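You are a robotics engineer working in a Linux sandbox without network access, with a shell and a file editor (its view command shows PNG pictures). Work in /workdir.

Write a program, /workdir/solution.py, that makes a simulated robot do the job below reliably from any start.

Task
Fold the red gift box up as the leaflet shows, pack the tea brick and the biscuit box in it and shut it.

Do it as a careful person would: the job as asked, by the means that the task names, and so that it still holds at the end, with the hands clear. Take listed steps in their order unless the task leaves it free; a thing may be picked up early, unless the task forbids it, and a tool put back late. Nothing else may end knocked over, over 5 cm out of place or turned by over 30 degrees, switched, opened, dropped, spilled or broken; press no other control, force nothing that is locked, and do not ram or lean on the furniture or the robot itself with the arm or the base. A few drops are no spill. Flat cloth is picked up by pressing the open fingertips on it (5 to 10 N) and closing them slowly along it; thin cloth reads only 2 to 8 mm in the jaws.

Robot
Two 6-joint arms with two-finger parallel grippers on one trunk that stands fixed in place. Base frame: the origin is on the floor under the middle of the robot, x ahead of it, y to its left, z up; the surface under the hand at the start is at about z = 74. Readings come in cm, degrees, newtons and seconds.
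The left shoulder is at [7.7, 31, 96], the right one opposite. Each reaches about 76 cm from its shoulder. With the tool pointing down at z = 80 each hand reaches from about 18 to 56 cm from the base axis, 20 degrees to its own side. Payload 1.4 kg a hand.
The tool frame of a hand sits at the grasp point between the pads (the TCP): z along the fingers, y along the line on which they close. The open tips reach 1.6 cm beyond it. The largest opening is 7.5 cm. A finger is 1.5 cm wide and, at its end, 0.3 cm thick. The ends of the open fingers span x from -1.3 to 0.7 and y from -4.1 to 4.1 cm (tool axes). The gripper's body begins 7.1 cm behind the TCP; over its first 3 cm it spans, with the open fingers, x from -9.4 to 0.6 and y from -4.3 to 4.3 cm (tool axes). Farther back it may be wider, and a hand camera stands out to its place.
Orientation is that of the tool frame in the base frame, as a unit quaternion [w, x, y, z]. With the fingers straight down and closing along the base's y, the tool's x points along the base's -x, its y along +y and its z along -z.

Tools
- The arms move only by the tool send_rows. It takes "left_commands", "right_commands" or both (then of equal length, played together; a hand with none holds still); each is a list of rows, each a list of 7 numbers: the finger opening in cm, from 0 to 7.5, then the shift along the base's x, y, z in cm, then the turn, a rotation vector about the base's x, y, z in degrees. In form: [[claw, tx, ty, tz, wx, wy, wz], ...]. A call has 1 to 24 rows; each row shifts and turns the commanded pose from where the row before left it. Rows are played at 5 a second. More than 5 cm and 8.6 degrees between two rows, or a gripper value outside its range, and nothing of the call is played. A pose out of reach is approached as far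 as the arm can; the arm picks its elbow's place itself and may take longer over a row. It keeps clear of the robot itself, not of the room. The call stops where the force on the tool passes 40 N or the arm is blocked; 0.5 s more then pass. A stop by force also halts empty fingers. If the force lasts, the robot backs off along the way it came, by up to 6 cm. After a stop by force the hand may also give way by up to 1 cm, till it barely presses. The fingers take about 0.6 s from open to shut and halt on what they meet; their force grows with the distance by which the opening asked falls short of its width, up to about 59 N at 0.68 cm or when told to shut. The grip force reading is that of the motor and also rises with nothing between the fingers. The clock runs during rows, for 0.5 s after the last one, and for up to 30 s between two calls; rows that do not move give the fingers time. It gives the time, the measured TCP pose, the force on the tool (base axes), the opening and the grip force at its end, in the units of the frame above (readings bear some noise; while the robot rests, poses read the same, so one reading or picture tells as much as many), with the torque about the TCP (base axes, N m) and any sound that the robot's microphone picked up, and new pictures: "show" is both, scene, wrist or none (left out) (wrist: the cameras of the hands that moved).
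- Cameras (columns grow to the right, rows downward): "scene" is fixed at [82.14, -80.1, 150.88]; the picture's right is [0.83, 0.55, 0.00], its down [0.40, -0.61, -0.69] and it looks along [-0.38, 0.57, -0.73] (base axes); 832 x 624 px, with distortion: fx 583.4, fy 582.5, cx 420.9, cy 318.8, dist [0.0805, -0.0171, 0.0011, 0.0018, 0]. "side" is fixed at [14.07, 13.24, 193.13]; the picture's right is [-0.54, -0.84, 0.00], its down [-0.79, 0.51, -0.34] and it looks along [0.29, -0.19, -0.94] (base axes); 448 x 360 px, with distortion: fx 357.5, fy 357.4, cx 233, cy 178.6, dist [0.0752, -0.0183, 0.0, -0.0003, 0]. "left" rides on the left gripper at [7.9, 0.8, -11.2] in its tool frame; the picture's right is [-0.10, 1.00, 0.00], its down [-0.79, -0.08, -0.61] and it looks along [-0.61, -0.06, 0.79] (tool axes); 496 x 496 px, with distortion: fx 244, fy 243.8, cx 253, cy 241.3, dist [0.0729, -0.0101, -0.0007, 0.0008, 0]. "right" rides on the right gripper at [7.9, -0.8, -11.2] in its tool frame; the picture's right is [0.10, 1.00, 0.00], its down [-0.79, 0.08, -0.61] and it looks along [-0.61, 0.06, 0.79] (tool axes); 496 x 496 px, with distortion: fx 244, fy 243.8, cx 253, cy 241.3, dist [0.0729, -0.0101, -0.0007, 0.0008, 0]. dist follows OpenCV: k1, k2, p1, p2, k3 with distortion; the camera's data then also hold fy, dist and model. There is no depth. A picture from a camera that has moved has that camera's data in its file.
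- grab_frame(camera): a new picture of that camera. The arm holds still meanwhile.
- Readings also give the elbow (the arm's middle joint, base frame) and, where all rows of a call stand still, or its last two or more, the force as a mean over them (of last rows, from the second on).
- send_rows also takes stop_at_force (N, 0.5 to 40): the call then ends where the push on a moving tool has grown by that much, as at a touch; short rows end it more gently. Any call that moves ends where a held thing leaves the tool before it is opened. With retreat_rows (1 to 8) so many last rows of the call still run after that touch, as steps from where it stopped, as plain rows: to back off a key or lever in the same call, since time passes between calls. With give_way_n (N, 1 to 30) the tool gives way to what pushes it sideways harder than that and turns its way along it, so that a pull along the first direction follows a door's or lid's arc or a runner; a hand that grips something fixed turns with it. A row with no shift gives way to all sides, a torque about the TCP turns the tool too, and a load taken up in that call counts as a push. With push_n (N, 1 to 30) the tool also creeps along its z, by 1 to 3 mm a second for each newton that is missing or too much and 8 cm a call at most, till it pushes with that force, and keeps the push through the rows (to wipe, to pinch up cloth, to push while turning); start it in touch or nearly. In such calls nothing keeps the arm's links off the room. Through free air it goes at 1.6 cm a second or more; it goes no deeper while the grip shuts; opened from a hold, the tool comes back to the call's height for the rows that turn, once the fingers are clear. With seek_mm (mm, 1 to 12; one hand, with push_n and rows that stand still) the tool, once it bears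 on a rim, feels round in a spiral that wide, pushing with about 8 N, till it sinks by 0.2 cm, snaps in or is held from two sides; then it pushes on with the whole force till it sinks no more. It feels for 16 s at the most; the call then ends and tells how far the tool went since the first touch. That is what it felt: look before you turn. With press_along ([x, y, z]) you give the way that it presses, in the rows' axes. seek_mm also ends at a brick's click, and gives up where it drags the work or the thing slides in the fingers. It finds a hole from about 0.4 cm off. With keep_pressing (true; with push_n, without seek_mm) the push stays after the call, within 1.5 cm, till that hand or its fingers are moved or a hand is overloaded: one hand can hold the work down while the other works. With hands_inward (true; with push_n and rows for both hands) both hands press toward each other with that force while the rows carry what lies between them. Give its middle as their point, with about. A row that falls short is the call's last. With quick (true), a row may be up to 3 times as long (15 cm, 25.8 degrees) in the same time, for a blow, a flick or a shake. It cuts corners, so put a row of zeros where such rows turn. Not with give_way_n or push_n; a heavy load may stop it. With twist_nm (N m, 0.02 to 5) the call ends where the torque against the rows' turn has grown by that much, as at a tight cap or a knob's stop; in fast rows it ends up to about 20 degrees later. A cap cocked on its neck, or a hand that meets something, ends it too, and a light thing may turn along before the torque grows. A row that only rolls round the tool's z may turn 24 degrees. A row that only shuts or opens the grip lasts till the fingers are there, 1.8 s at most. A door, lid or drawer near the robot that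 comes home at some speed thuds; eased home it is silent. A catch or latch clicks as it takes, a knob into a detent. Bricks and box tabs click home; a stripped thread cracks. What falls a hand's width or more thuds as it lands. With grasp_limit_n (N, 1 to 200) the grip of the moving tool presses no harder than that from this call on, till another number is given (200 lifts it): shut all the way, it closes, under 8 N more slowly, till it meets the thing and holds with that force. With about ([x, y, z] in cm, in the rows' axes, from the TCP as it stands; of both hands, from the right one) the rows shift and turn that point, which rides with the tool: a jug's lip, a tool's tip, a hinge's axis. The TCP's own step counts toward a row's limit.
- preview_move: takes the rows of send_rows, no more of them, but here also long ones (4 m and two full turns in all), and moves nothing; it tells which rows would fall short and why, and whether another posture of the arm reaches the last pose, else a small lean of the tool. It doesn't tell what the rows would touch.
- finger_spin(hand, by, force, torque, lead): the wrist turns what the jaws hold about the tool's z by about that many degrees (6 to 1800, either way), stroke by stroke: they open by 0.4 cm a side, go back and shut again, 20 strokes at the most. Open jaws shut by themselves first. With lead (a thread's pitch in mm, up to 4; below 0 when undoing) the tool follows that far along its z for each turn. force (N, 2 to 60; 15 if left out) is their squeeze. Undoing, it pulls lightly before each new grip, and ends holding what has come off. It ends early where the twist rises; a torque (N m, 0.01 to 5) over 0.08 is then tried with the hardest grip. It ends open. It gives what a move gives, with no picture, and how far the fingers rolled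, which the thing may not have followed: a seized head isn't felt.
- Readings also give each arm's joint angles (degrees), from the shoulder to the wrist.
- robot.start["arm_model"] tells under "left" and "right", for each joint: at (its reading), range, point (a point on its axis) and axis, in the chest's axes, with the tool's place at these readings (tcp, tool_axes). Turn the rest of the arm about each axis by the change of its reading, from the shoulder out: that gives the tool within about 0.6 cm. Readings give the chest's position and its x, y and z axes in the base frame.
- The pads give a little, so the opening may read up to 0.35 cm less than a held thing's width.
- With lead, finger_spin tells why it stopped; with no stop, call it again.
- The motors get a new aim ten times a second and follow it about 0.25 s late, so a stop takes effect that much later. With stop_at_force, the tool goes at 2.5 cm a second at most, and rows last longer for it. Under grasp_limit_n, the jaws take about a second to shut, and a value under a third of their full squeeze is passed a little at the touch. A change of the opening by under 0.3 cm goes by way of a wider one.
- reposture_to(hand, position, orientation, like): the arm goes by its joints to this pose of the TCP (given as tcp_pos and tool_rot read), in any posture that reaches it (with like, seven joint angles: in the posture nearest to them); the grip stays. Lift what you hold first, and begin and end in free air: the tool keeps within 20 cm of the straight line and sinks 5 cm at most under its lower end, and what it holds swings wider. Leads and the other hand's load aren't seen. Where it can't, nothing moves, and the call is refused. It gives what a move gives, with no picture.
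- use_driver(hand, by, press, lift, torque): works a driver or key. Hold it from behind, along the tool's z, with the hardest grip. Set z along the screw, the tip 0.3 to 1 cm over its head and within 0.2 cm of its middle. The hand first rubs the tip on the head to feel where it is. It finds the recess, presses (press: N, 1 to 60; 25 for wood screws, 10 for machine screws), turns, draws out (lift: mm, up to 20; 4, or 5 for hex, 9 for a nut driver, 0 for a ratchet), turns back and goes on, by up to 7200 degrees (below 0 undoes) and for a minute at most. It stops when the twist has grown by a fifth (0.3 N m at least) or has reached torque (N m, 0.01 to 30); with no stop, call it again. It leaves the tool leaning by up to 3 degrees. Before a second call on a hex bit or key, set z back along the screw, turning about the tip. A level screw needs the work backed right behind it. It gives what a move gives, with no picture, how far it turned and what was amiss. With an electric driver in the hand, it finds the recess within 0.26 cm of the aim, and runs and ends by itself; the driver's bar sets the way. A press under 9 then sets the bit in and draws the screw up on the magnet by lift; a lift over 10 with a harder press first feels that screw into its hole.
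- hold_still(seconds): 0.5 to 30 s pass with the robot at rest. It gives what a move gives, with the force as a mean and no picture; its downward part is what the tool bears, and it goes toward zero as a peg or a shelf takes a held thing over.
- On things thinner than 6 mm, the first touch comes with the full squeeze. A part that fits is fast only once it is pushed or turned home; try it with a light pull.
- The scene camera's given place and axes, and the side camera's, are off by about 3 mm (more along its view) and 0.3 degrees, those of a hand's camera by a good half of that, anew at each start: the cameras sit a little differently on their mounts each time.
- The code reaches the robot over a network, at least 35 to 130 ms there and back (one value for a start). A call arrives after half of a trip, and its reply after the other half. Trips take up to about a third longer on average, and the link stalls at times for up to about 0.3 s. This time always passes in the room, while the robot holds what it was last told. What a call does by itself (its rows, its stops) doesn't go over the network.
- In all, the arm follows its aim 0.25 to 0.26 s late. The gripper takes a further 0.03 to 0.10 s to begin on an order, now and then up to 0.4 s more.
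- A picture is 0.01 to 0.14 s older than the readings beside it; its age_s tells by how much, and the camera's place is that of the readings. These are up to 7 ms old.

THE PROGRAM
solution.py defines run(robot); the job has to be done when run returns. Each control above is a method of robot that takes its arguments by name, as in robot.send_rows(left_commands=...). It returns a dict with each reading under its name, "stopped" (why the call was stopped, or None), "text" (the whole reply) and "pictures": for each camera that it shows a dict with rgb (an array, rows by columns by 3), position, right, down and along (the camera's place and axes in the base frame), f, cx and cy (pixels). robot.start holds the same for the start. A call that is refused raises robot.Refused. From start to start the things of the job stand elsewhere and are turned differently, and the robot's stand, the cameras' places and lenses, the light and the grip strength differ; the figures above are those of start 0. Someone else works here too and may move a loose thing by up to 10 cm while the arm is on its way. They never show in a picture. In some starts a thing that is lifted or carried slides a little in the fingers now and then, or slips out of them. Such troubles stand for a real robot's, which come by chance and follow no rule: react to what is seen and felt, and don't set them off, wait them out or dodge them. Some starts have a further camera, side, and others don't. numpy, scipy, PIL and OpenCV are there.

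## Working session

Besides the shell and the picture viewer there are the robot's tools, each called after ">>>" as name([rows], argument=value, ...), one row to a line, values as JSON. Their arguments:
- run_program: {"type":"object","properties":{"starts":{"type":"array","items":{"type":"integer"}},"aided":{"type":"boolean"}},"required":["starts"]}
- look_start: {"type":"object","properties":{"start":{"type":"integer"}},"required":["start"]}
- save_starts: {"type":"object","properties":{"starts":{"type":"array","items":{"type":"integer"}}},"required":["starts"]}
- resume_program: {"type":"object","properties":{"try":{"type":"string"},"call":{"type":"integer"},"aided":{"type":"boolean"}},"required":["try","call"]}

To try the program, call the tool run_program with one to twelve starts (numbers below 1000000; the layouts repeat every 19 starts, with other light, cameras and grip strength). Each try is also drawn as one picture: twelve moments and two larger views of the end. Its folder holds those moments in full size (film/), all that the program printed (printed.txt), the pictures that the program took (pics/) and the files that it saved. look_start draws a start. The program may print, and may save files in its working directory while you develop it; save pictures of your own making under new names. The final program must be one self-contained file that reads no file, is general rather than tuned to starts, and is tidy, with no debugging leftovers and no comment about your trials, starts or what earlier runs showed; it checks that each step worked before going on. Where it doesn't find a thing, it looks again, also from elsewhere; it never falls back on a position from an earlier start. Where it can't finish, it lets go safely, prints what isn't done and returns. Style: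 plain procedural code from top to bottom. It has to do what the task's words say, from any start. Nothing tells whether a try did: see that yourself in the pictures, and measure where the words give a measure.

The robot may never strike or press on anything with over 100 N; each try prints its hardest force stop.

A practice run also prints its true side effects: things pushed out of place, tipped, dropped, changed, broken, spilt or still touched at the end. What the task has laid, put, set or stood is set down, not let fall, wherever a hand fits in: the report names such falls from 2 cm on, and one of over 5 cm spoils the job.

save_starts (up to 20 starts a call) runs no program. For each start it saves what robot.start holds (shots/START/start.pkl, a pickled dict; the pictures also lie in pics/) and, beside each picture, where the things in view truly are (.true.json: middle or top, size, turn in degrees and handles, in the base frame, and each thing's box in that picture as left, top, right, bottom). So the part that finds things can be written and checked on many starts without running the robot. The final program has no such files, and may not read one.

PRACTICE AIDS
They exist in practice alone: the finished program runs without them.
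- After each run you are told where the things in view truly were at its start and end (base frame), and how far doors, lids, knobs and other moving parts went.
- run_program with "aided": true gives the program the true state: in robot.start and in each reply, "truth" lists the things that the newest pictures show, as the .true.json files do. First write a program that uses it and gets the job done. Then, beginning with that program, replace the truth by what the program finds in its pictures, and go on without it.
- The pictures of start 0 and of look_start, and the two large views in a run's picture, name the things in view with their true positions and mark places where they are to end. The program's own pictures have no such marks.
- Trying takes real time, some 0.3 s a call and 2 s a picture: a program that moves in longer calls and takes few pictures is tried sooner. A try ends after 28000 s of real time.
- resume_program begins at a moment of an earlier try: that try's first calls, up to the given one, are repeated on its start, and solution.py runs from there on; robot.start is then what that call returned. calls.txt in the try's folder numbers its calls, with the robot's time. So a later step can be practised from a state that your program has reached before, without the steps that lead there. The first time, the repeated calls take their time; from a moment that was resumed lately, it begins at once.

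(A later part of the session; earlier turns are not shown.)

```bash
cd /workdir && cat dev/steps.py
```

```text
# ---------------------------------------------------------------- steps
PAD = (0.6, 0, 0)  # the corner of a fingertip that a forward lean sets on the table


def both(make):
    return {hand: make(hand) for hand in HANDS}


def other(hand):
    return HANDS[hand == "left"]


def set_place(value):
    S["x"][PLACE_AT:PLACE_AT + 3] = value


def guess(spread, **folds):
    for name, value in folds.items():
        expect(ANGLE_AT[name.replace("_", " ")], value, spread)


def stops(start, end, step):
    return np.linspace(start, end, int(abs(end - start) / step) + 2)[1:]


def turned_about(waypoint, point, turn, gap=None, force=NO_FORCE):
    """A waypoint carried round a point of the box frame."""
    frame = rot_z(place()[2])
    r, c = frame @ turn @ frame.T, to_base(point)
    return c + r @ (waypoint[0] - c), r @ waypoint[1], waypoint[2] if gap is None else gap, frame @ np.asarray(force, float)


def home(hand):
    return np.array([30, 32 * SIDE[hand], 94.0]), tool_axes(-30 * SIDE[hand], 10), 0.0, NO_FORCE


def raised(hand, by, gap=None):
    pos, tool, old_gap, _ = aimed(hand)
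    return pos + [0, 0, by], tool, old_gap if gap is None else gap, NO_FORCE


def look(reply=None):
    share = fit_views(views_of(reply or S["reply"]))
    seen(share)
    return share


def edge_way(hand, x, crease, r, angle, force=(0, 0), out=0.0, z0=0.0, drag=NO_FORCE):
    """One fingertip at the end of a flap that stands at this angle; the force is inward and upward."""
    s = SIDE[hand]
    point = (x, s * (crease + r * np.cos(angle * RAD) + out), z0 + r * np.sin(angle * RAD))
    tool = rot_x(s * 0.33 * angle) @ tool_axes(7 * s, 7 + 0.22 * angle, -9 * s)
    return way(point, tool, 3.4, int(s), np.array([0, -s * force[0], force[1]]) + drag, PAD)


def edge_tip(hand):
    return tip_now(hand, int(SIDE[hand]), PAD)


def land_at_ends(x, reach):
    """Set a fingertip of each hand on the table at opposite ends of the blank."""
    swing(**both(lambda h: edge_way(h, x, reach, 0, 0, out=1.2, z0=5)))
    move(8, **both(lambda h: edge_way(h, x, reach, 0, 0, out=1.2, z0=1.0)))
    move(1.5, **both(lambda h: edge_way(h, x, reach, 0, 0, (0, -3), 1.2)))


def leave_ends(x, reach):
    move(8, **both(lambda h: edge_way(h, x, reach, 0, 0, out=2.5, z0=max(edge_tip(h)[2], 0.3))))
    move(12, 1, "both", **both(lambda h: raised(h, 8)))
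    loosen_place(0.7, 2.5)


def carry(goal, x, reach):
    land_at_ends(x, reach)
    move(4, **both(lambda h: edge_way(h, x, reach, 0, 0, (6, -3))))
    paths, start = both(lambda h: []), place().copy()
    for f in np.linspace(0, 1, 6)[1:]:
        before = both(lambda h: to_base((x, SIDE[h] * reach, 0)))
        set_place(start + f * (goal - start))
        for h in HANDS:
            step = to_box(before[h]) - (x, SIDE[h] * reach, 0)
            paths[h].append(edge_way(h, x, reach, 0, 0, (6, -3), drag=-3.0 * step / max(np.linalg.norm(step), 0.2)))
    move(5, 1, **paths)
    leave_ends(x, reach)


def pry(x, crease, r, lift, knee, angle, squeeze=9.0):
    """Squeeze the blank end to end and bend both flaps up by the friction on their ends."""
    def edge(hand, a, force):
        return edge_way(hand, x, crease, r, a, force, 0.0, z0[hand])

    def load(a):
        return squeeze, min(lift, 0.6 + a * lift / knee) / np.cos(a * RAD) - squeeze * np.tan(a * RAD)

    land_at_ends(x, crease + r)
    move(3, 1, **both(lambda h: [edge_way(h, x, crease, r, 0, (inward, -5)) for inward in (4, squeeze)]))
    z0 = both(lambda h: edge_tip(h)[2])
    asked, got = both(lambda h: 0.0), both(lambda h: 0.0)
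    for _ in range(11):
        for h in HANDS:
            asked[h] += np.clip(0.9 * (angle + 3 - got[h]), 0, 8)
        move(3, 1, **both(lambda h: edge(h, asked[h], load(got[h]))))
        got = both(lambda h: np.degrees(np.arcsin(np.clip((edge_tip(h)[2] - z0[h]) / r, 0, 1))))
        dev("pry", *got.values())
        slipped = edge_tip("left")[1] - edge_tip("right")[1] < sum(crease + r * np.cos(got[h] * RAD) for h in HANDS) - 3
        if slipped or min(got.values()) > angle - 2:
            break
    move(3, **both(lambda h: [edge(h, got[h] - 15, load(got[h] - 15)), edge(h, got[h] - 15, (0, 0))]))
    leave_ends(x, crease + r)


def park_dev(hand, name, spot, start=11):
    import json, glob
    t = [t for f in glob.glob("/workdir/shots/%d/pics/*.true.json" % start) for t in json.load(open(f))["things"] if t["name"] == name][0]
    yaw = (t["yaw"] + 90) % 180 - 90
    def grip(xy, z, yaw, gap):
        tool = tool_axes(yaw, 25)
        return np.array([*xy, TABLE_Z + z]) - tool @ TIP, tool, gap, NO_FORCE
    swing(**{hand: grip(t["centre"][:2], 9, yaw, 7.5)})
    move(8, 1, **{hand: grip(t["centre"][:2], 0.8, yaw, 7.5)})
    move(8, 3, **{hand: grip(t["centre"][:2], 0.8, yaw, 0.0)})
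    move(10, **{hand: [grip(t["centre"][:2], 2.2, yaw, 0.0), grip(spot, 2.2, 0, 0.0), grip(spot, 0.7, 0, 0.0)]})
    move(8, 2, **{hand: grip(spot, 0.7, 0, 7.5)})
    move(12, **{hand: raised(hand, 9)})
    swing(**{hand: home(hand)})


def press(hand, point, lean, force):
    """Hold the box down with shut fingertips."""
    swing(**{hand: way((*point, 8), lean)})
    move(8, **{hand: way((*point, 1.3), lean)})
    move(1.5, **{hand: way((*point, 0.5), lean, force=(0, 0, -3))})
    move(8, **{hand: way((*point, 0.5), lean, force=(0, 0, -force))})


def let_go(hand, by=9):
    move(10, **{hand: [raised(hand, 0), raised(hand, by)]})


def aside(hand, gap=0.0):
    return way((-3, 21 * SIDE[hand], 17), (-45 * SIDE[hand], 25, 0), gap)


def step_back(cm=0.5, degrees=1.5):
    """Lift both hands off, take them aside and see how the box stands."""
    move(14, **both(lambda h: [raised(h, 0), raised(h, max(0.0, 9.5 - tip_aimed(h)[2]))]))
    swing(1, "both", **both(aside))
    loosen_place(cm, degrees)
    return look()


def crease_back_ear(hand):
    """Fold a back ear flat onto the lying wall, so that it springs back to upright."""
    s, name = SIDE[hand], hand + " back ear"

    def behind(angle, force=0.0):
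        along, normal = rot_x(s * angle) @ [0, s, 0], rot_x(s * angle) @ [0, 0, 1]
        lean = (10 * s, 0, -s * np.interp(angle, (90, 170), (35, 15)))
        return way([9, 9.5 * s, 0.15] + 4.2 * along - 0.45 * normal, lean, force=force * normal)

    press(other(hand), (9, -3 * s), (-30 * s, 3, 17 * s), 18)
    swing(**{hand: way((9, 18 * s, 5), (10 * s, 0, -35 * s))})
    move(8, **{hand: [way((9, y * s, 0.6), (10 * s, 0, -35 * s)) for y in (16.5, 14.2)]})
    guess(4, **{name: 172})
    move(10, **{hand: [behind(a, 2) for a in stops(15, 174, 15)]})
    wait(0.5)
    guess(6, **{name: 92})
    move(12, **{hand: [behind(a) for a in stops(174, 75, 20)]})
    step_back()


def grip_ear(hand, tilt, pitch, up=2.6):
    """Take a standing back ear between the pads; the wall stands at this tilt."""
    s, e = SIDE[hand], angles()[hand + " back ear"]

    def on_ear(back, gap):
        point = [5.9, 0, 0.15] + rot_y(-tilt) @ [up, s * (9.5 + 3.5 * np.cos(e * RAD)), 2.8]
        return way(point, (0, pitch, 0), gap, at=(0, 0, back))

    if np.linalg.norm(on_ear(0, 4)[0] - aimed(hand)[0]) > 7:
        swing(**{hand: on_ear(6, 4)})
    move(10, **{hand: on_ear(0, 4)})
    move(10, 3, **{hand: on_ear(0, 0)})
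    return aimed(hand)


def loosen_front(hand):
    """Keep the front wall on the table and tip the floor up by a back ear, which starts the front crease."""
    s, holder = SIDE[hand], other(hand)
    press(holder, (-8.3, -1 * s), (-35 * s, -10, 22 * s), 15)
    grip = grip_ear(hand, 0, -8)

    def tipped(angle, force=0.0):
        return turned_about(grip, (-5.9, 0, 0.15), rot_y(-angle), force=rot_y(-angle - 15) @ [0, 0, force])

    move(8, 3, **{hand: [tipped(a, 2.5) for a in stops(0, 58, 10)]})
    dev("tipped")
    move(10, **{hand: [tipped(a, 0.5) for a in stops(58, 22, 10)]})
    guess(6, front=26)
    move(8, **{holder: [raised(holder, 0), way((-9, -3 * s, 7), (-35 * s, -10, 22 * s))]})
    move(8, **{hand: [tipped(a) for a in stops(22, 0, 10)]})
    move(10, 2, **{hand: raised(hand, 0, 4)})
    step_back()


def crease_front_wall(hand, depth):
    """Fold the front wall down over the floor with the nearer of the open fingers."""
    s, start = SIDE[hand], angles()["front"]

    def behind(angle, force=0.0, r=None):
        along, normal = rot_y(angle) @ [-1, 0, 0], rot_y(angle) @ [0, 0, 1]
        r = np.interp(angle, (30, 90), (5.7, 5.0)) if r is None else r
        lean = (-90 * s, 30, s * np.interp(angle, (50, 110), (25, 10)))
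        return way([-5.9, 4.5 * s, 0.15] + r * along - 0.4 * normal, lean, 7.5, -int(s), force * normal)

    press(other(hand), (2.6, -4.5 * s), (20 * s, 14, 25 * s), 22)
    swing(**{hand: raised_from(behind(start - 12, r=7.3), 7)})
    move(8, **{hand: behind(start - 12, r=7.3)})
    for angle in (start - 8, *stops(start - 8, depth, 16), depth):
        guess(5, front=max(angle, start))
        nudge(hand, behind(angle, np.interp(angle, (start - 8, 55, 130, 150), (0, 4, 4, 9))), most=20)
    wait(12)
    guess(6, front=0.57 * depth)
    move(10, **{hand: [behind(a, np.interp(a, (90, depth), (0, 3))) for a in stops(depth, 75, 20)]})
    step_back()


def raised_from(waypoint, by):
    return (waypoint[0] + [0, 0, by], *waypoint[1:])


def crease_front_ear(hand, depth):
    """Pinch a front ear from above and twist it round toward its standing wall."""
    s, name = SIDE[hand], hand + " front ear"

    def held(angle, gap, z=3.3, lead=0.0):
        point = [-5.9, 9.5 * s, z] + rot_z(-s * angle) @ [0, 4.0 * s, 0]
        return way(point, (s * (90 - angle - lead), 0, 0), gap)

    press(other(hand), (0, -13 * s), (10 * s, 5, 15 * s), 15)
    swing(**{hand: held(3, 4, 10, 17)})
    move(10, **{hand: held(3, 4, 3.3, 17)})
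    move(8, 2, **{hand: held(20, 0)})
    guess(4, **{name: depth})
    move(8, **{hand: [held(a, 0) for a in stops(20, depth, 12)]})
    dev("twisted")
    wait(15)
    guess(6, **{name: 0.58 * depth})
    move(10, **{hand: [held(a, 0) for a in stops(depth, 0.58 * depth, 12)]})
    move(10, 1, **{hand: raised(hand, 0, 3)})
    guess(3, front=angles()["front"])
    step_back()


def guess_side(hand, spread, outer, fold):
    guess(spread, **{hand + " outer": outer, hand + " top": fold / 2, hand + " inner": fold / 2})


def on_flap(hand, outer, fold, roll, gap=0.0, force=0.0, r=4.6):
    """The inner fingertip behind the inner wall of a side flap that is bent by these angles."""
    s = SIDE[hand]
    point = np.array([-0.4 - max(roll, 0) * (0.03 + 0.004 * gap), 9.83 * s, 0.15])
    for length, angle in ((6.49, outer), (0.69, outer + fold / 2), (r, outer + fold)):
        point += rot_x(s * angle) @ [0, s * length, 0]
    normal = rot_x(s * (outer + fold)) @ [0, 0, 1]
    return way(point - 0.4 * normal, (0, 30, -s * roll), gap, -int(s), force * normal)


def raise_side(hand):
    """Get under a side flap and stand it up."""
    s = SIDE[hand]
    swing(**{hand: way((-1.4, 26 * s, 5), (0, 30, -35 * s))})
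    move(8, **{hand: [way((-1.4, y * s, 0.8), (0, 30, -35 * s)) for y in (25, 22.6)]})
    guess_side(hand, 5, 90, 20)
    move(10, **{hand: [on_flap(hand, a, 20, 35, force=1.5) for a in stops(4, 90, 15)]})
    dev("raised")


def bend_side(hand):
    """Bend a side flap so far that it stays half rolled, and will pass inside the lid's wing."""
    press(other(hand), (-0.5, -4 * SIDE[hand]), (0, 12, 12 * SIDE[hand]), 20)
    raise_side(hand)
    guess_side(hand, 5, 90, 75)
    move(8, **{hand: [on_flap(hand, 90, fold, 38 - fold / 6, force=2.5) for fold in stops(20, 76, 15)]})
    dev("bent")
    wait(4)
    guess_side(hand, 8, 50, 38)
    move(10, **{hand: [on_flap(hand, 80, 55, 28), on_flap(hand, 60, 40, 30), on_flap(hand, 42, 30, 30)]})
    step_back()


def crank_back_wall(hand, start, end, pitch):
    """Turn the back wall up by one of its ears."""
    grip = grip_ear(hand, start, pitch, 3.4)

    def cranked(angle, force):
        return turned_about(grip, (5.9, 0, 0.15), rot_y(start - angle), force=rot_y(-angle - 37) @ [-0.5 * angle / 10, 0, force])

    for angle in stops(start, end, 20):
        guess(4, back=angle)
        nudge(hand, cranked(angle, 2), speed=10)
    return cranked


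def crease_back_wall(hand):
    """Turn the back wall upright in two grips; let go, it stays more than half way up."""
    s = SIDE[hand]
    press(other(hand), (-0.3, -5.2 * s), (0, 27, 9 * s), 15)
    for start, end, pitch, rest in ((0, 56, -6, 25), (25, 92, -16, 46)):
        cranked = crank_back_wall(hand, start, end, pitch)
        wait(3 if start == 0 else 8)
        guess(4, back=rest)
        move(10, **{hand: [cranked(a, 0) for a in stops(end, rest, 10)]})
        move(10, 1, **{hand: raised(hand, 0, 4)})
        dev("free")
    step_back()


def on_side_wall(hand, z, gap, force=0.0):
    return way((-0.4, 9.5 * SIDE[hand], z), (0, 30, 0), gap, force=(0, 0, -force))


def roll_side(hand):
    """Straddle a side flap, shut the fingers on it and press its tabs into the floor."""
    a = angles()
    outer, fold = a[hand + " outer"], a[hand + " top"] + a[hand + " inner"]
    if outer < 20:
        raise_side(hand)
    else:
        swing(**{hand: raised_from(on_flap(hand, outer - 12, fold - 10, 25, 7.5), 4)})
        move(10, **{hand: on_flap(hand, outer - 12, fold - 10, 25, 7.5)})
    guess_side(hand, 4, 90, 90)
    move(8, **{hand: [on_flap(hand, 90, fold, 25, 7.5, force) for fold, force in ((40, 1), (70, 2), (90, 2))]})
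    trace(hand)
    for fold, roll in ((98, 18), (110, 10), (125, 4), (140, 0), (155, -1), (168, -1), (178, 0)):
        guess_side(hand, 4, 90, fold)
        move(6, **{hand: straddle(hand, fold, roll)})
        trace(hand)
    move(6, 3, **{hand: on_side_wall(hand, 2.2, 0.0, 3)})
    trace(hand)
    guess_side(hand, 2, 90, 180)
    S["x"][PLACE_AT:PLACE_AT + 2] += rot_z(place()[2])[:2, 1] * (tip_now(hand) - tip_aimed(hand))[1]
    move(10, **{hand: [on_side_wall(hand, 2.2, 2.5), on_side_wall(hand, 8.3, 2.5), on_side_wall(hand, 8.0, 0.0)]})
    move(2, 1, **{hand: on_side_wall(hand, 7.1, 0.0, 4)})
    move(2, 1, **{hand: on_side_wall(hand, 7.1, 0.0, 10)})
    trace(hand)
    move(10, **{hand: on_side_wall(hand, 8.5, 0.0)})


def hold_side_wall(hand):
    move(10, **{hand: [on_side_wall(hand, 8.5, 3.0), on_side_wall(hand, 3.0, 3.0)]})
    move(10, 3, **{hand: on_side_wall(hand, 3.0, 0.0)})
    move(10, **{hand: on_side_wall(hand, 3.0, 0.0, 12)})


def loose(hand, gap=3.0):
    """Stop pushing, and open the fingers where they are."""
    move(10, 1, **{hand: [raised(hand, 0), raised(hand, 0, gap)]})


def straddle(hand, fold, roll):
    """The inner fingertip on the inner wall, and the outer finger's pad against the upright outer wall."""
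    s = SIDE[hand]
    pos, tool = on_flap(hand, 90, fold, roll)[:2]
    tip = to_box(pos + tool @ TIP)
    across, up = 9.95 - s * tip[1], 6.6 - tip[2]
    gap = across / np.cos(roll * RAD) if roll > 0 else across * np.cos(roll * RAD) - up * np.sin(roll * RAD)
    force = (0, -s * np.interp(fold, (90, 110, 150, 180), (1, 2, 1, 0)), np.interp(fold, (90, 150, 180), (-2, -2.5, -2)))
    return way(tip, (0, 30, -s * roll), gap, -int(s), force)


def pack_dev(hand, name, spot):
    t = truth().get(name)
    centre, yaw = (t["centre"][:2], (t["yaw"] + 90) % 180 - 90) if t else ((45, 46 if hand == "left" else -42.7), 0)
    width = 5.2 if hand == "left" else 4.8
    def grip(z, gap):
        tool = tool_axes(yaw, 30)
        return np.array([*centre, TABLE_Z + z]) - tool @ TIP, tool, gap, NO_FORCE
    def over(z, gap=0.0, back=0.0, force=0.0):
        return way((spot[0] - back, spot[1], z), (0, 30, 0), gap, force=(0, 0, -force))
    swing(**{hand: grip(8, 7.5)})
    move(8, 1, **{hand: grip(0.9, 7.5)})
    move(8, 3, **{hand: grip(0.9, 0.0)})
    move(12, **{hand: [grip(9.5, 0.0), way((-4, 22 * SIDE[hand], 9.5), (0, 30, 0)), over(9.5, back=4)]})
    move(10, 1, "both", **{hand: over(9.5)})
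    move(6, **{hand: over(2.2)})
    move(2, 1, **{hand: over(1.2, force=2)})
    trace(hand)
    move(6, 1, **{hand: over(1.2, width + 0.9)})
    move(10, **{hand: over(9.5, width + 0.9)})
    swing(**{hand: aside(hand)})
    t = truth().get(name)
    print(name, t and (to_box(np.array(t["centre"])), t["yaw"]))


def on_lid(point, tilt):
    """A point given along the lid, across it and off its inner face; the lid leans forward by the tilt."""
    return [5.9, 0, 0.15] + rot_y(-angles()["back"]) @ [6.51, 0, 0] + rot_y(-90 - tilt) @ np.asarray(point, float)


def lid_tilt():
    return angles()["back"] + angles()["lid"] - 90


def hold_front_wall(hand):
    def at(z, gap, force=0.0):
        return way((-6.05, 2.5 * SIDE[hand], z), (-90 * SIDE[hand], 25, 0), gap, force=(0, 0, -force))

    swing(**{hand: at(10, 3)})
    move(10, **{hand: at(3.6, 3)})
    move(10, 3, **{hand: at(3.6, 0)})
    move(10, **{hand: at(3.6, 0, 14)})


def crease_wing(hand):
    """Push a wing round with one finger and pinch it flat against the lid, so that it springs back to square."""
    s, name, tilt = SIDE[hand], hand + " wing", lid_tilt()
    tool = rot_y(-tilt) @ tool_axes(-90 * s, 60, 0)

    def behind(angle, gap=7.5, force=0.0):
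        along, normal = rot_x(s * angle) @ [0, s, 0], rot_x(s * angle) @ [0, 0, 1]
        point = on_lid([6.3, 8.7 * s, 0] + 4.6 * along - 0.45 * normal, tilt)
        return way(point, tool, gap, -int(s), rot_y(-90 - tilt) @ normal * force)

    def pinch(gap):
        return way(on_lid((6.3, 5.6 * s, max(gap / 2 - 0.4, 0.2)), tilt), tool, gap)

    hold_front_wall(other(hand))
    swing(**{hand: way(on_lid((9, 19 * s, -2), tilt), tool, 3.0, -int(s))})
    move(10, **{hand: behind(-20, 3.0)})
    guess(4, **{name: 90})
    for angle in stops(-20, 112, 25):
        move(8, **{hand: behind(angle, np.interp(angle, (0, 60), (3, 7.5)), np.clip(angle / 8, 0, 3))})
        trace(hand)
    guess(4, **{name: 172})
    move(6, **{hand: [pinch(4.8), pinch(3.0), pinch(1.2)]})
    move(6, 2, **{hand: pinch(0.0)})
    trace(hand)
    wait(2)
    guess(5, **{name: 95})
    move(8, **{hand: [pinch(1.2), pinch(5.0), behind(105), behind(75)]})
    move(10, **{hand: way(on_lid((9, 17 * s, 4.5), tilt), tool, 7.5, -int(s))})
    loose(other(hand))
    guess(4, lid=angles()["lid"])
    step_back()


def crease_tuck(hand, depth):
    """Pinch the tuck flap from above and turn it forward. It has to stay springy, as it holds the lid shut."""
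    s, tilt = SIDE[hand], lid_tilt()

    def held(angle, gap, r=3.0, force=0.0):
        point = on_lid([11.44, 2 * s, 0] + rot_y(-angle) @ [r, 0, 0], tilt)
        return way(point, rot_y(-tilt - angle) @ tool_axes(-90 * s, 25, 0), gap, force=(0.25 * force, 0, -force))

    swing(**{hand: held(0, 5, 8.5)})
    move(10, **{hand: held(0, 5)})
    move(10, 3, **{hand: held(0, 0)})
    guess(4, tuck=depth)
    for angle in stops(0, depth, 35):
        move(8, **{hand: [held(a, 0, force=6) for a in (angle - 20, angle - 10, angle)]})
        trace(hand)
    guess(6, tuck=0.52 * depth)
    move(10, **{hand: [held(a, 0) for a in stops(depth, 0.52 * depth, 12)]})
    move(10, 1, **{hand: held(0.52 * depth, 4)})
    move(10, **{hand: held(0.52 * depth, 4, 9)})
    guess(4, lid=angles()["lid"])
    step_back()


def roof(hand, tilt, tuck, force=(0, 0)):
    """One fingertip on the tuck flap and the other on the lid."""
    s = SIDE[hand]
    ridge = on_lid((11.44, 0, -0.15), tilt)
    slope, down = np.tan(max(tilt, 0) * RAD), -np.cos((tilt + tuck) * RAD)
    r = np.clip(7.0 / max(np.sin((tilt + tuck) * RAD) + slope * down, 0.1), 1.0, 4.3)
    tip = on_lid([11.44, s, 0] + rot_y(-tuck) @ [r, 0, -0.15], tilt)
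    gap = ridge[0] + max(ridge[2] - tip[2], 0) * slope - tip[0] + np.interp(tuck, (85, 100), (1.5, 0))
    return way(tip, (-90 * s, 25, 0), min(gap, 7.5), -int(s), (force[0], 0, -force[1]), PAD)


def shut_lid(hand):
    """Fold the tuck flap in with one finger while the other brings the lid down."""
    s, stop, start = SIDE[hand], other(hand), lid_tilt()
    behind = [way((x, -7 * s, z), (0, 10, 42 * s)) for x, z in ((8.5, 8), (8.5, 2.0), (6.9, 2.0))]
    swing(**{stop: behind[0], hand: raised_from(roof(hand, start, angles()["tuck"] - 12), 3)})
    move(8, **{stop: behind[1:], hand: roof(hand, start, angles()["tuck"] - 12)})
    move(8, **{hand: [roof(hand, start + 4, 75, (0, 1.5)), roof(hand, start + 8, 92, (0.5, 3))]})
    trace(hand)
    for tilt, tuck in ((10, 101), (22, 103), (34, 104), (45, 106), (54, 108), (61, 108), (67, 107), (73, 103), (79, 98)):
        guess(4, lid=tilt + 90 - angles()["back"], tuck=tuck)
        nudge(hand, roof(hand, tilt, tuck, (np.interp(tilt, (10, 55, 67, 79), (0, 2.5, 2.5, 0)), 4)), 6)
    move(10, **{hand: [way((-4, s, 11), (-90 * s, 25, 0), 7.5, -int(s)), way((-4, s, 11), (-90 * s, 25, 0))]})
    dev("let go")
    guess(3, lid=180 - angles()["back"], tuck=90)
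    move(4, **{hand: way((-4, s, 7.1), (-90 * s, 25, 0), force=(0, 0, -6))})
    trace(hand)
    wait(10)
    move(8, **{stop: behind[1]})
    step_back()
```

```bash
cd /workdir && cat dev/mot.py dev/e.py dev/dbg.py
```

```text
# ---------------------------------------------------------------- moving
STICK = np.array([0.24, 0.8, 0.6, 0.45, 0.5, 0.42])  # degrees by which friction holds each joint back
STIFF = np.array([70.0, 70.0, 80.0, 14.0, 14.0, 8.0])  # N m per radian of each joint's servo
TIP = np.array([0.0, 0.0, 1.75])  # end of the shut fingers in the tool frame
NO_FORCE = np.zeros(3)


class Trouble(Exception):
    pass


def to_base(point):
    """A point of the box frame (z from the table up) in the base frame."""
    return rot_z(place()[2]) @ np.asarray(point, float) + [place()[0], place()[1], TABLE_Z]


def to_box(point):
    return rot_z(place()[2]).T @ (point - [place()[0], place()[1], TABLE_Z])


def way(point, lean, gap=0.0, finger=0, force=NO_FORCE, at=(0, 0, 0)):
    """A waypoint in the box frame: the fingertips (or that of one finger) on a point, pushing with a force."""
    turn = rot_z(place()[2])
    tool = turn @ (lean if np.ndim(lean) == 2 else tool_axes(*lean))
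    return to_base(point) - tool @ (TIP + [0, finger * gap / 2, 0] + at), tool, gap, turn @ np.asarray(force, float)


def aimed(hand):
    return (*true_chain(hand, S["want"][hand], S["x"])[2:], S["gap"][hand], S["push"][hand])


def reachable(hand, pose, room=2.0):
    return joint_room(joints_for(hand, *pose[:2])) >= room


def lead_for(hand, q, force):
    """Degrees by which the joints must be led for the fingertips to push with this force."""
    points, axes, pos, tool = arm_chain(hand, q)
    return np.degrees(np.sum(axes * np.cross(pos + tool @ TIP - points, force), 1) / 100 / STIFF)


def rows_to(poses):
    """Rows for send_rows through lists of (position, axes, opening), and the entry that each row heads for."""
    rows, heads = {hand: [] for hand in poses}, []
    for k in range(len(next(iter(poses.values())))):
        steps = {}
        for hand, track in poses.items():
            old = track[k - 1] if k else S["aim"][hand]
            steps[hand] = np.r_[track[k][0] - old[0], turn_between(old[1], track[k][1])]
        parts = int(max(max(np.linalg.norm(v[:3]) / 4.8, np.linalg.norm(v[3:]) / 8.4) for v in steps.values())) + 1
        if len(heads) + parts > 24:
            break
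        heads += [k] * parts
        for hand, v in steps.items():
            rows[hand] += [[float(poses[hand][k][2]), *(float(c) for c in v / parts)]] * parts
    return rows, heads


def play(tracks, show="none", **options):
    """Run lists of (joints, opening, force), one to a row, leading each joint by its friction and its load."""
    for hand, track in tracks.items():
        tight = min((row[0] for row in track), key=joint_room)
        if joint_room(tight) < 0.8:
            raise Trouble("a pose lies out of the %s arm's reach %s" % (hand, np.round(tight)))
    poses = {hand: [] for hand in tracks}
    for hand, track in tracks.items():
        S["extra"][hand] = NO_FORCE
        for q, gap, force in track:
            S["drag"][hand] = np.clip(S["drag"][hand] + (q - S["want"][hand]) / 0.1, -1, 1)
            poses[hand].append((*forward(hand, q + STICK * S["drag"][hand] + lead_for(hand, q, force)), gap))
            S["want"][hand], S["gap"][hand], S["push"][hand] = q, gap, force
    while True:
        rows, heads = rows_to(poses)
        left = len(next(iter(poses.values()))) - heads[-1] - 1
        reply = S["reply"] = S["robot"].send_rows(show="none" if left else show, **options,
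                                                  **{hand + "_commands": rows[hand] for hand in rows})
        why = reply["stopped"] or next((reply[key] for key in reply if "out of reach" in key), None)
        done = heads[-1] + 1
        if not why:
            S["aim"].update({hand: track[done - 1][:2] for hand, track in poses.items()})
        elif "left the tool" in why and not S["load"]:
            row = re.search(r"row (\d+)", why)
            done = heads[min(int(row.group(1)), len(heads)) - 1] if row else 0
            for hand in HANDS:
                poses.setdefault(hand, [(*S["aim"][hand], S["gap"][hand])] * (heads[-1] + 1 + left))
                S["aim"][hand] = read_pose(reply, hand)
        else:
            for hand in HANDS if reply["stopped"] else tracks:
                S["aim"][hand], S["want"][hand] = read_pose(reply, hand), read_joints(reply, hand)
                S["drag"][hand], S["push"][hand] = np.zeros(6), NO_FORCE
            note(reply, tracks)
            raise Trouble(why)
        note(reply, tracks)
        poses = {hand: track[done:] for hand, track in poses.items()}
        if not left and not why:
            return reply


def move(speed=12.0, rest=0, show="none", **paths):
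    """Take the hands through lists of waypoints, in straight lines and in step with each other."""
    paths = {hand: [aimed(hand)] + (path if isinstance(path, list) else [path]) for hand, path in paths.items()}
    tracks = {hand: [] for hand in paths}
    for k in range(1, max(len(path) for path in paths.values())):
        legs = {hand: (path[min(k - 1, len(path) - 1)], path[min(k, len(path) - 1)]) for hand, path in paths.items()}
        count = max(max(np.linalg.norm(b[0] - a[0]) * 5 / speed, np.linalg.norm(turn_between(a[1], b[1])) / min(6.0, speed),
                        abs(b[2] - a[2]) / 2.0, np.linalg.norm(b[3] - a[3]) / 6.0) for a, b in legs.values())
        count = max(1, int(np.ceil(count - 1e-6)))
        for hand, (a, b) in legs.items():
            turn = turn_between(a[1], b[1])
            for f in np.arange(1, count + 1) / count:
                tool = turned(turn * f) @ a[1]
                tip = (a[0] + a[1] @ TIP) * (1 - f) + (b[0] + b[1] @ TIP) * f
                tracks[hand].append((joints_for(hand, tip - tool @ TIP, tool), a[2] + (b[2] - a[2]) * f, a[3] + (b[3] - a[3]) * f))
    for hand, track in tracks.items():
        track += [track[-1] if track else (S["want"][hand], S["gap"][hand], S["push"][hand])] * rest
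    return play(tracks, show)


def swing(rest=0, show="none", **targets):
    """Take the hands to waypoints through free air, turning the joints evenly."""
    goal = {hand: joints_for(hand, *target[:2]) for hand, target in targets.items()}
    count = 1
    while True:
        tracks = {hand: [S["want"][hand] + (q - S["want"][hand]) * i / count for i in range(count + 1)]
                  for hand, q in goal.items()}
        poses = [[forward(hand, q) for q in track] for hand, track in tracks.items()]
        if all(np.linalg.norm(b[0] - a[0]) < 3.2 and np.linalg.norm(turn_between(a[1], b[1])) < 6.0
               for row in poses for a, b in zip(row, row[1:])):
            break
        count += 1
    return play({hand: [(q, targets[hand][2], NO_FORCE) for q in track[1:] + [track[-1]] * rest]
                 for hand, track in tracks.items()}, show)


def tip_now(hand, finger=0, at=(0, 0, 0)):
    pos, tool = hand_pose(hand)
    return to_box(pos + tool @ (TIP + [0, finger * S["gap"][hand] / 2, 0] + at))


def tip_aimed(hand, finger=0, at=(0, 0, 0)):
    pos, tool = aimed(hand)[:2]
    return to_box(pos + tool @ (TIP + [0, finger * S["gap"][hand] / 2, 0] + at))


def missing_force(hand):
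    """The further push (box frame) that would bring the fingertips to where they are aimed."""
    q = S["want"][hand]
    points, axes, pos, tool = arm_chain(hand, q)
    levers = np.cross(axes, pos + tool @ TIP - points)
    give = levers.T @ (levers / STIFF[:, None]) / 100
    return rot_z(-place()[2]) @ np.linalg.solve(give, rot_z(place()[2]) @ (tip_aimed(hand) - tip_now(hand)))


def nudge(hand, waypoint, speed=8.0, gain=0.7, most=12.0):
    """Go to a waypoint against an unknown load, with the push that was missing at the ones before."""
    extra = S["extra"][hand]
    move(speed, **{hand: (*waypoint[:3], waypoint[3] + extra)})
    trace(hand)
    S["extra"][hand] = extra + gain * rot_z(place()[2]) @ missing_force(hand)
    if np.linalg.norm(S["extra"][hand]) > most:
        raise Trouble("the %s hand is held back" % hand)


def wait(seconds):
    S["reply"] = S["robot"].hold_still(seconds=seconds)
    note(S["reply"], {})
def main():
    first('037_start11',50)
    QUIET[0]=True
    pry(8.3,9.5,5.47,2,20,34)
    guess(5,left_back_ear=15,right_back_ear=15); look()
    for h in HANDS:
        crease_back_ear(h)
    loosen_front('left')
    crease_front_wall('left',152)
    for h in HANDS:
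        crease_front_ear(h,152)
    crease_back_wall('left')
    bend_side('right')
    b=angles()['back']
    c=crank_back_wall('left',b,89,b-42)
    move(8,1,'both',left=c(89,2)); dev('up'); loosen_place(.7,2); look()
    QUIET[0]=False; WATCH[:]=['F','B','RFe','RBe','Ro','Rt','Ri']
    roll_side('right'); hold_side_wall('right')
    loose('left',4); move(10,left=way((-1,9.5,10),(0,40,0),4)); swing(1,'both',left=aside('left')); loosen_place(.4,1); guess(2,back=87); look()
    WATCH[:]=['F','B','LFe','LBe','Lo','Lt','Li']
    roll_side('left'); loose('right'); guess(3,back=85); step_back()
    pack_dev('left','tea brick',(0.6,3.0)); pack_dev('right','biscuit box',(0.55,-3.4)); step_back()
    if 'DRY' not in globals(): return
    for h in HANDS: crease_wing(h)
    crease_tuck('left',100)
    shut_lid('left')

import pickle, time
np.set_printoptions(suppress=True, precision=2, linewidth=200)
LOG = []
SHORT = {"front wall": "F", "back wall": "B", "lid": "lid", "tuck flap": "tuck", "left front ear": "LFe", "left back ear": "LBe",
         "right front ear": "RFe", "right back ear": "RBe", "left outer wall": "Lo", "left wall top": "Lt", "left inner wall": "Li",
         "right outer wall": "Ro", "right wall top": "Rt", "right inner wall": "Ri", "left lid wing": "Lw", "right lid wing": "Rw"}
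def truth(reply=None):
    return {t["name"].replace("red gift box ", ""): t for t in (reply or S["reply"]).get("truth", [])}
def tstr(reply=None):
    T = truth(reply); b = T.get("red gift box"); out = ""
    if b: out = "box %s %.0f t%s" % (b["centre"], b["yaw"] + 90, b.get("tilt"))
    return out + " " + " ".join("%s=%.0f" % (SHORT[k], T[k]["now"]) for k in SHORT if k in T and abs(T[k]["now"]) > 1)
def note(reply, tracks):
    LOG.append(dict(t=reply["time_s"], want={h: S["want"][h].copy() for h in HANDS}, drag={h: S["drag"][h].copy() for h in HANDS},
                    aim=dict(S["aim"]), push=dict(S["push"]), gap=dict(S["gap"]), x=S["x"].copy(), cov=S["cov"].copy(), r={**reply, "pictures": {}, "text": ""}))
    for k in reply:
        if any(w in k for w in ("leant", "sound", "heard", "click")): print("   !", k, reply[k])
def say(tag, *hands):
    r = S["reply"]
    print("#%d %s" % (len(LOG), tag), " ".join("%s %s d%s F%s" % (h[0].upper(), tip_now(h), tip_now(h) - tip_aimed(h), np.round(r.get(h + "_mean force", r[h + "_ft_force"]), 0)) for h in hands), tstr())
def dump():
    pickle.dump(LOG, open("log.pkl", "wb"))
def resume(run, call):
    L = pickle.load(open("/workdir/runs/%s/log.pkl" % run, "rb"))
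    e = [l for l in L if abs(l["t"] - S["reply"]["time_s"]) < 0.3][-1] if call is None else L[call - 1]
    for k in ("want", "drag", "aim", "push", "gap", "x", "cov"): S[k] = e[k]
    LOG.extend({**l, "r": {**l["r"], "pictures": {}, "text": ""}} for l in L[:call])
def run(robot):
    begin(robot)
    try:
        main()
    except Trouble as e:
        print("TROUBLE", e)
    finally:
        dump()
def calibrate_dev():
    b = truth()["red gift box"]
    S["x"][PLACE_AT:PLACE_AT + 3] = [*b["centre"][:2], b["yaw"] + 90]
    fit_views([v for v in views_of(S["reply"]) if v["name"] not in HANDS])
    c = np.array([place()[0], place()[1], TABLE_Z])
    for h in HANDS:
        s = SIDE[h]
        for d, o in (((-4, 10, 20), (-40, 5, 0)), ((-8, 4, 12), (0, 10, -15)), ((0, 5, 10), (-100, 10, 15)), ((-4, 10, 20), (-50, 20, 10))):
            swing(rest=1, show="wrist", **{h: (c + np.array(d) * [1, s, 1], tool_axes(o[0] * s, o[1], o[2] * s), 0.0)})
            print(h, "%.2f" % fit_views(views_of(S["reply"])), place(), end="; ")
        swing(**{h: (np.array([30, 30 * s, 96.0]), tool_axes(-30 * s, 10), 0.0)})
    print("\n", S["x"][:18], "\n", S["x"][18:36])
def sync_place(off):
    b = truth()["red gift box"]
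    S["x"][PLACE_AT:PLACE_AT + 2] = np.array(b["centre"][:2]) + off
def place_offset():
    return place()[:2] - np.array(truth()["red gift box"]["centre"][:2])
def fine():
    return ' '.join('%s=%.1f' % (SHORT[k], t['now']) for k, t in truth().items() if k in SHORT and abs(t['now']) > .15)
def rep(tag, h, finger=0):
    r = S["reply"]; b = truth().get("red gift box")
    print("#%d" % len(LOG), tag, tip_now(h, finger), "d", tip_now(h, finger) - tip_aimed(h, finger), "F", np.round(rot_z(-place()[2]) @ r[h + "_ft_force"], 0), fine(), b and (b["centre"], b["yaw"] + 90))
def seen(share):
    if LOG: LOG[-1].update(x=S["x"].copy(), cov=S["cov"].copy())
    T = truth(); a = angles(); b = T.get("red gift box")
    full = {"front": "front wall", "back": "back wall", "lid": "lid", "tuck": "tuck flap"}
    for h in HANDS:
        full.update({h + " " + k: h + " " + v for k, v in (("front ear", "front ear"), ("back ear", "back ear"), ("outer", "outer wall"), ("top", "wall top"), ("inner", "inner wall"), ("wing", "lid wing"))})
    out = ["%s %.0f/%s" % (SHORT[full[n]], a[n], "%.0f" % T[full[n]]["now"] if full[n] in T else "?") for n in a
           if abs(a[n]) > 2.5 or (full[n] in T and abs(T[full[n]]["now"]) > 2.5)]
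    print("#%d look %.2f" % (len(LOG), share), np.round(place(), 1), b and (b["centre"][:2], b["yaw"] + 90, b.get("tilt")), " ".join(out))
def first(run, call):
    if "DRY" in globals():
        L = pickle.load(open("/workdir/runs/%s/log.pkl" % run, "rb")); S["reply"] = L[call - 1]["r"]
    resume(run, call)
    assert all(np.linalg.norm(read_pose(LOG[-1]["r"], h)[0] - read_pose(S["reply"], h)[0]) < 0.5 for h in HANDS), (LOG[-1]["t"], S["reply"]["time_s"])
QUIET = [False]
def trace(h):
    if not QUIET[0]: print("   %s" % h[0], np.round(tip_aimed(h), 1), np.round(tip_now(h) - tip_aimed(h), 1), np.round(rot_z(-place()[2]) @ S["push"][h]), " ".join("%s=%.0f" % (SHORT[k], t["now"]) for k, t in truth().items() if k in SHORT and (not WATCH or SHORT[k] in WATCH) and abs(t["now"]) > 1))
WATCH = []
def dev(tag, *v):
    if not QUIET[0] or tag != "pry": print("  ", tag, *np.round(v, 1), " ".join("%s=%.0f" % (SHORT[k], t["now"]) for k, t in truth().items() if k in SHORT and (not WATCH or SHORT[k] in WATCH) and abs(t["now"]) > 1), (truth().get("red gift box") or {}).get("tilt") or "")
```

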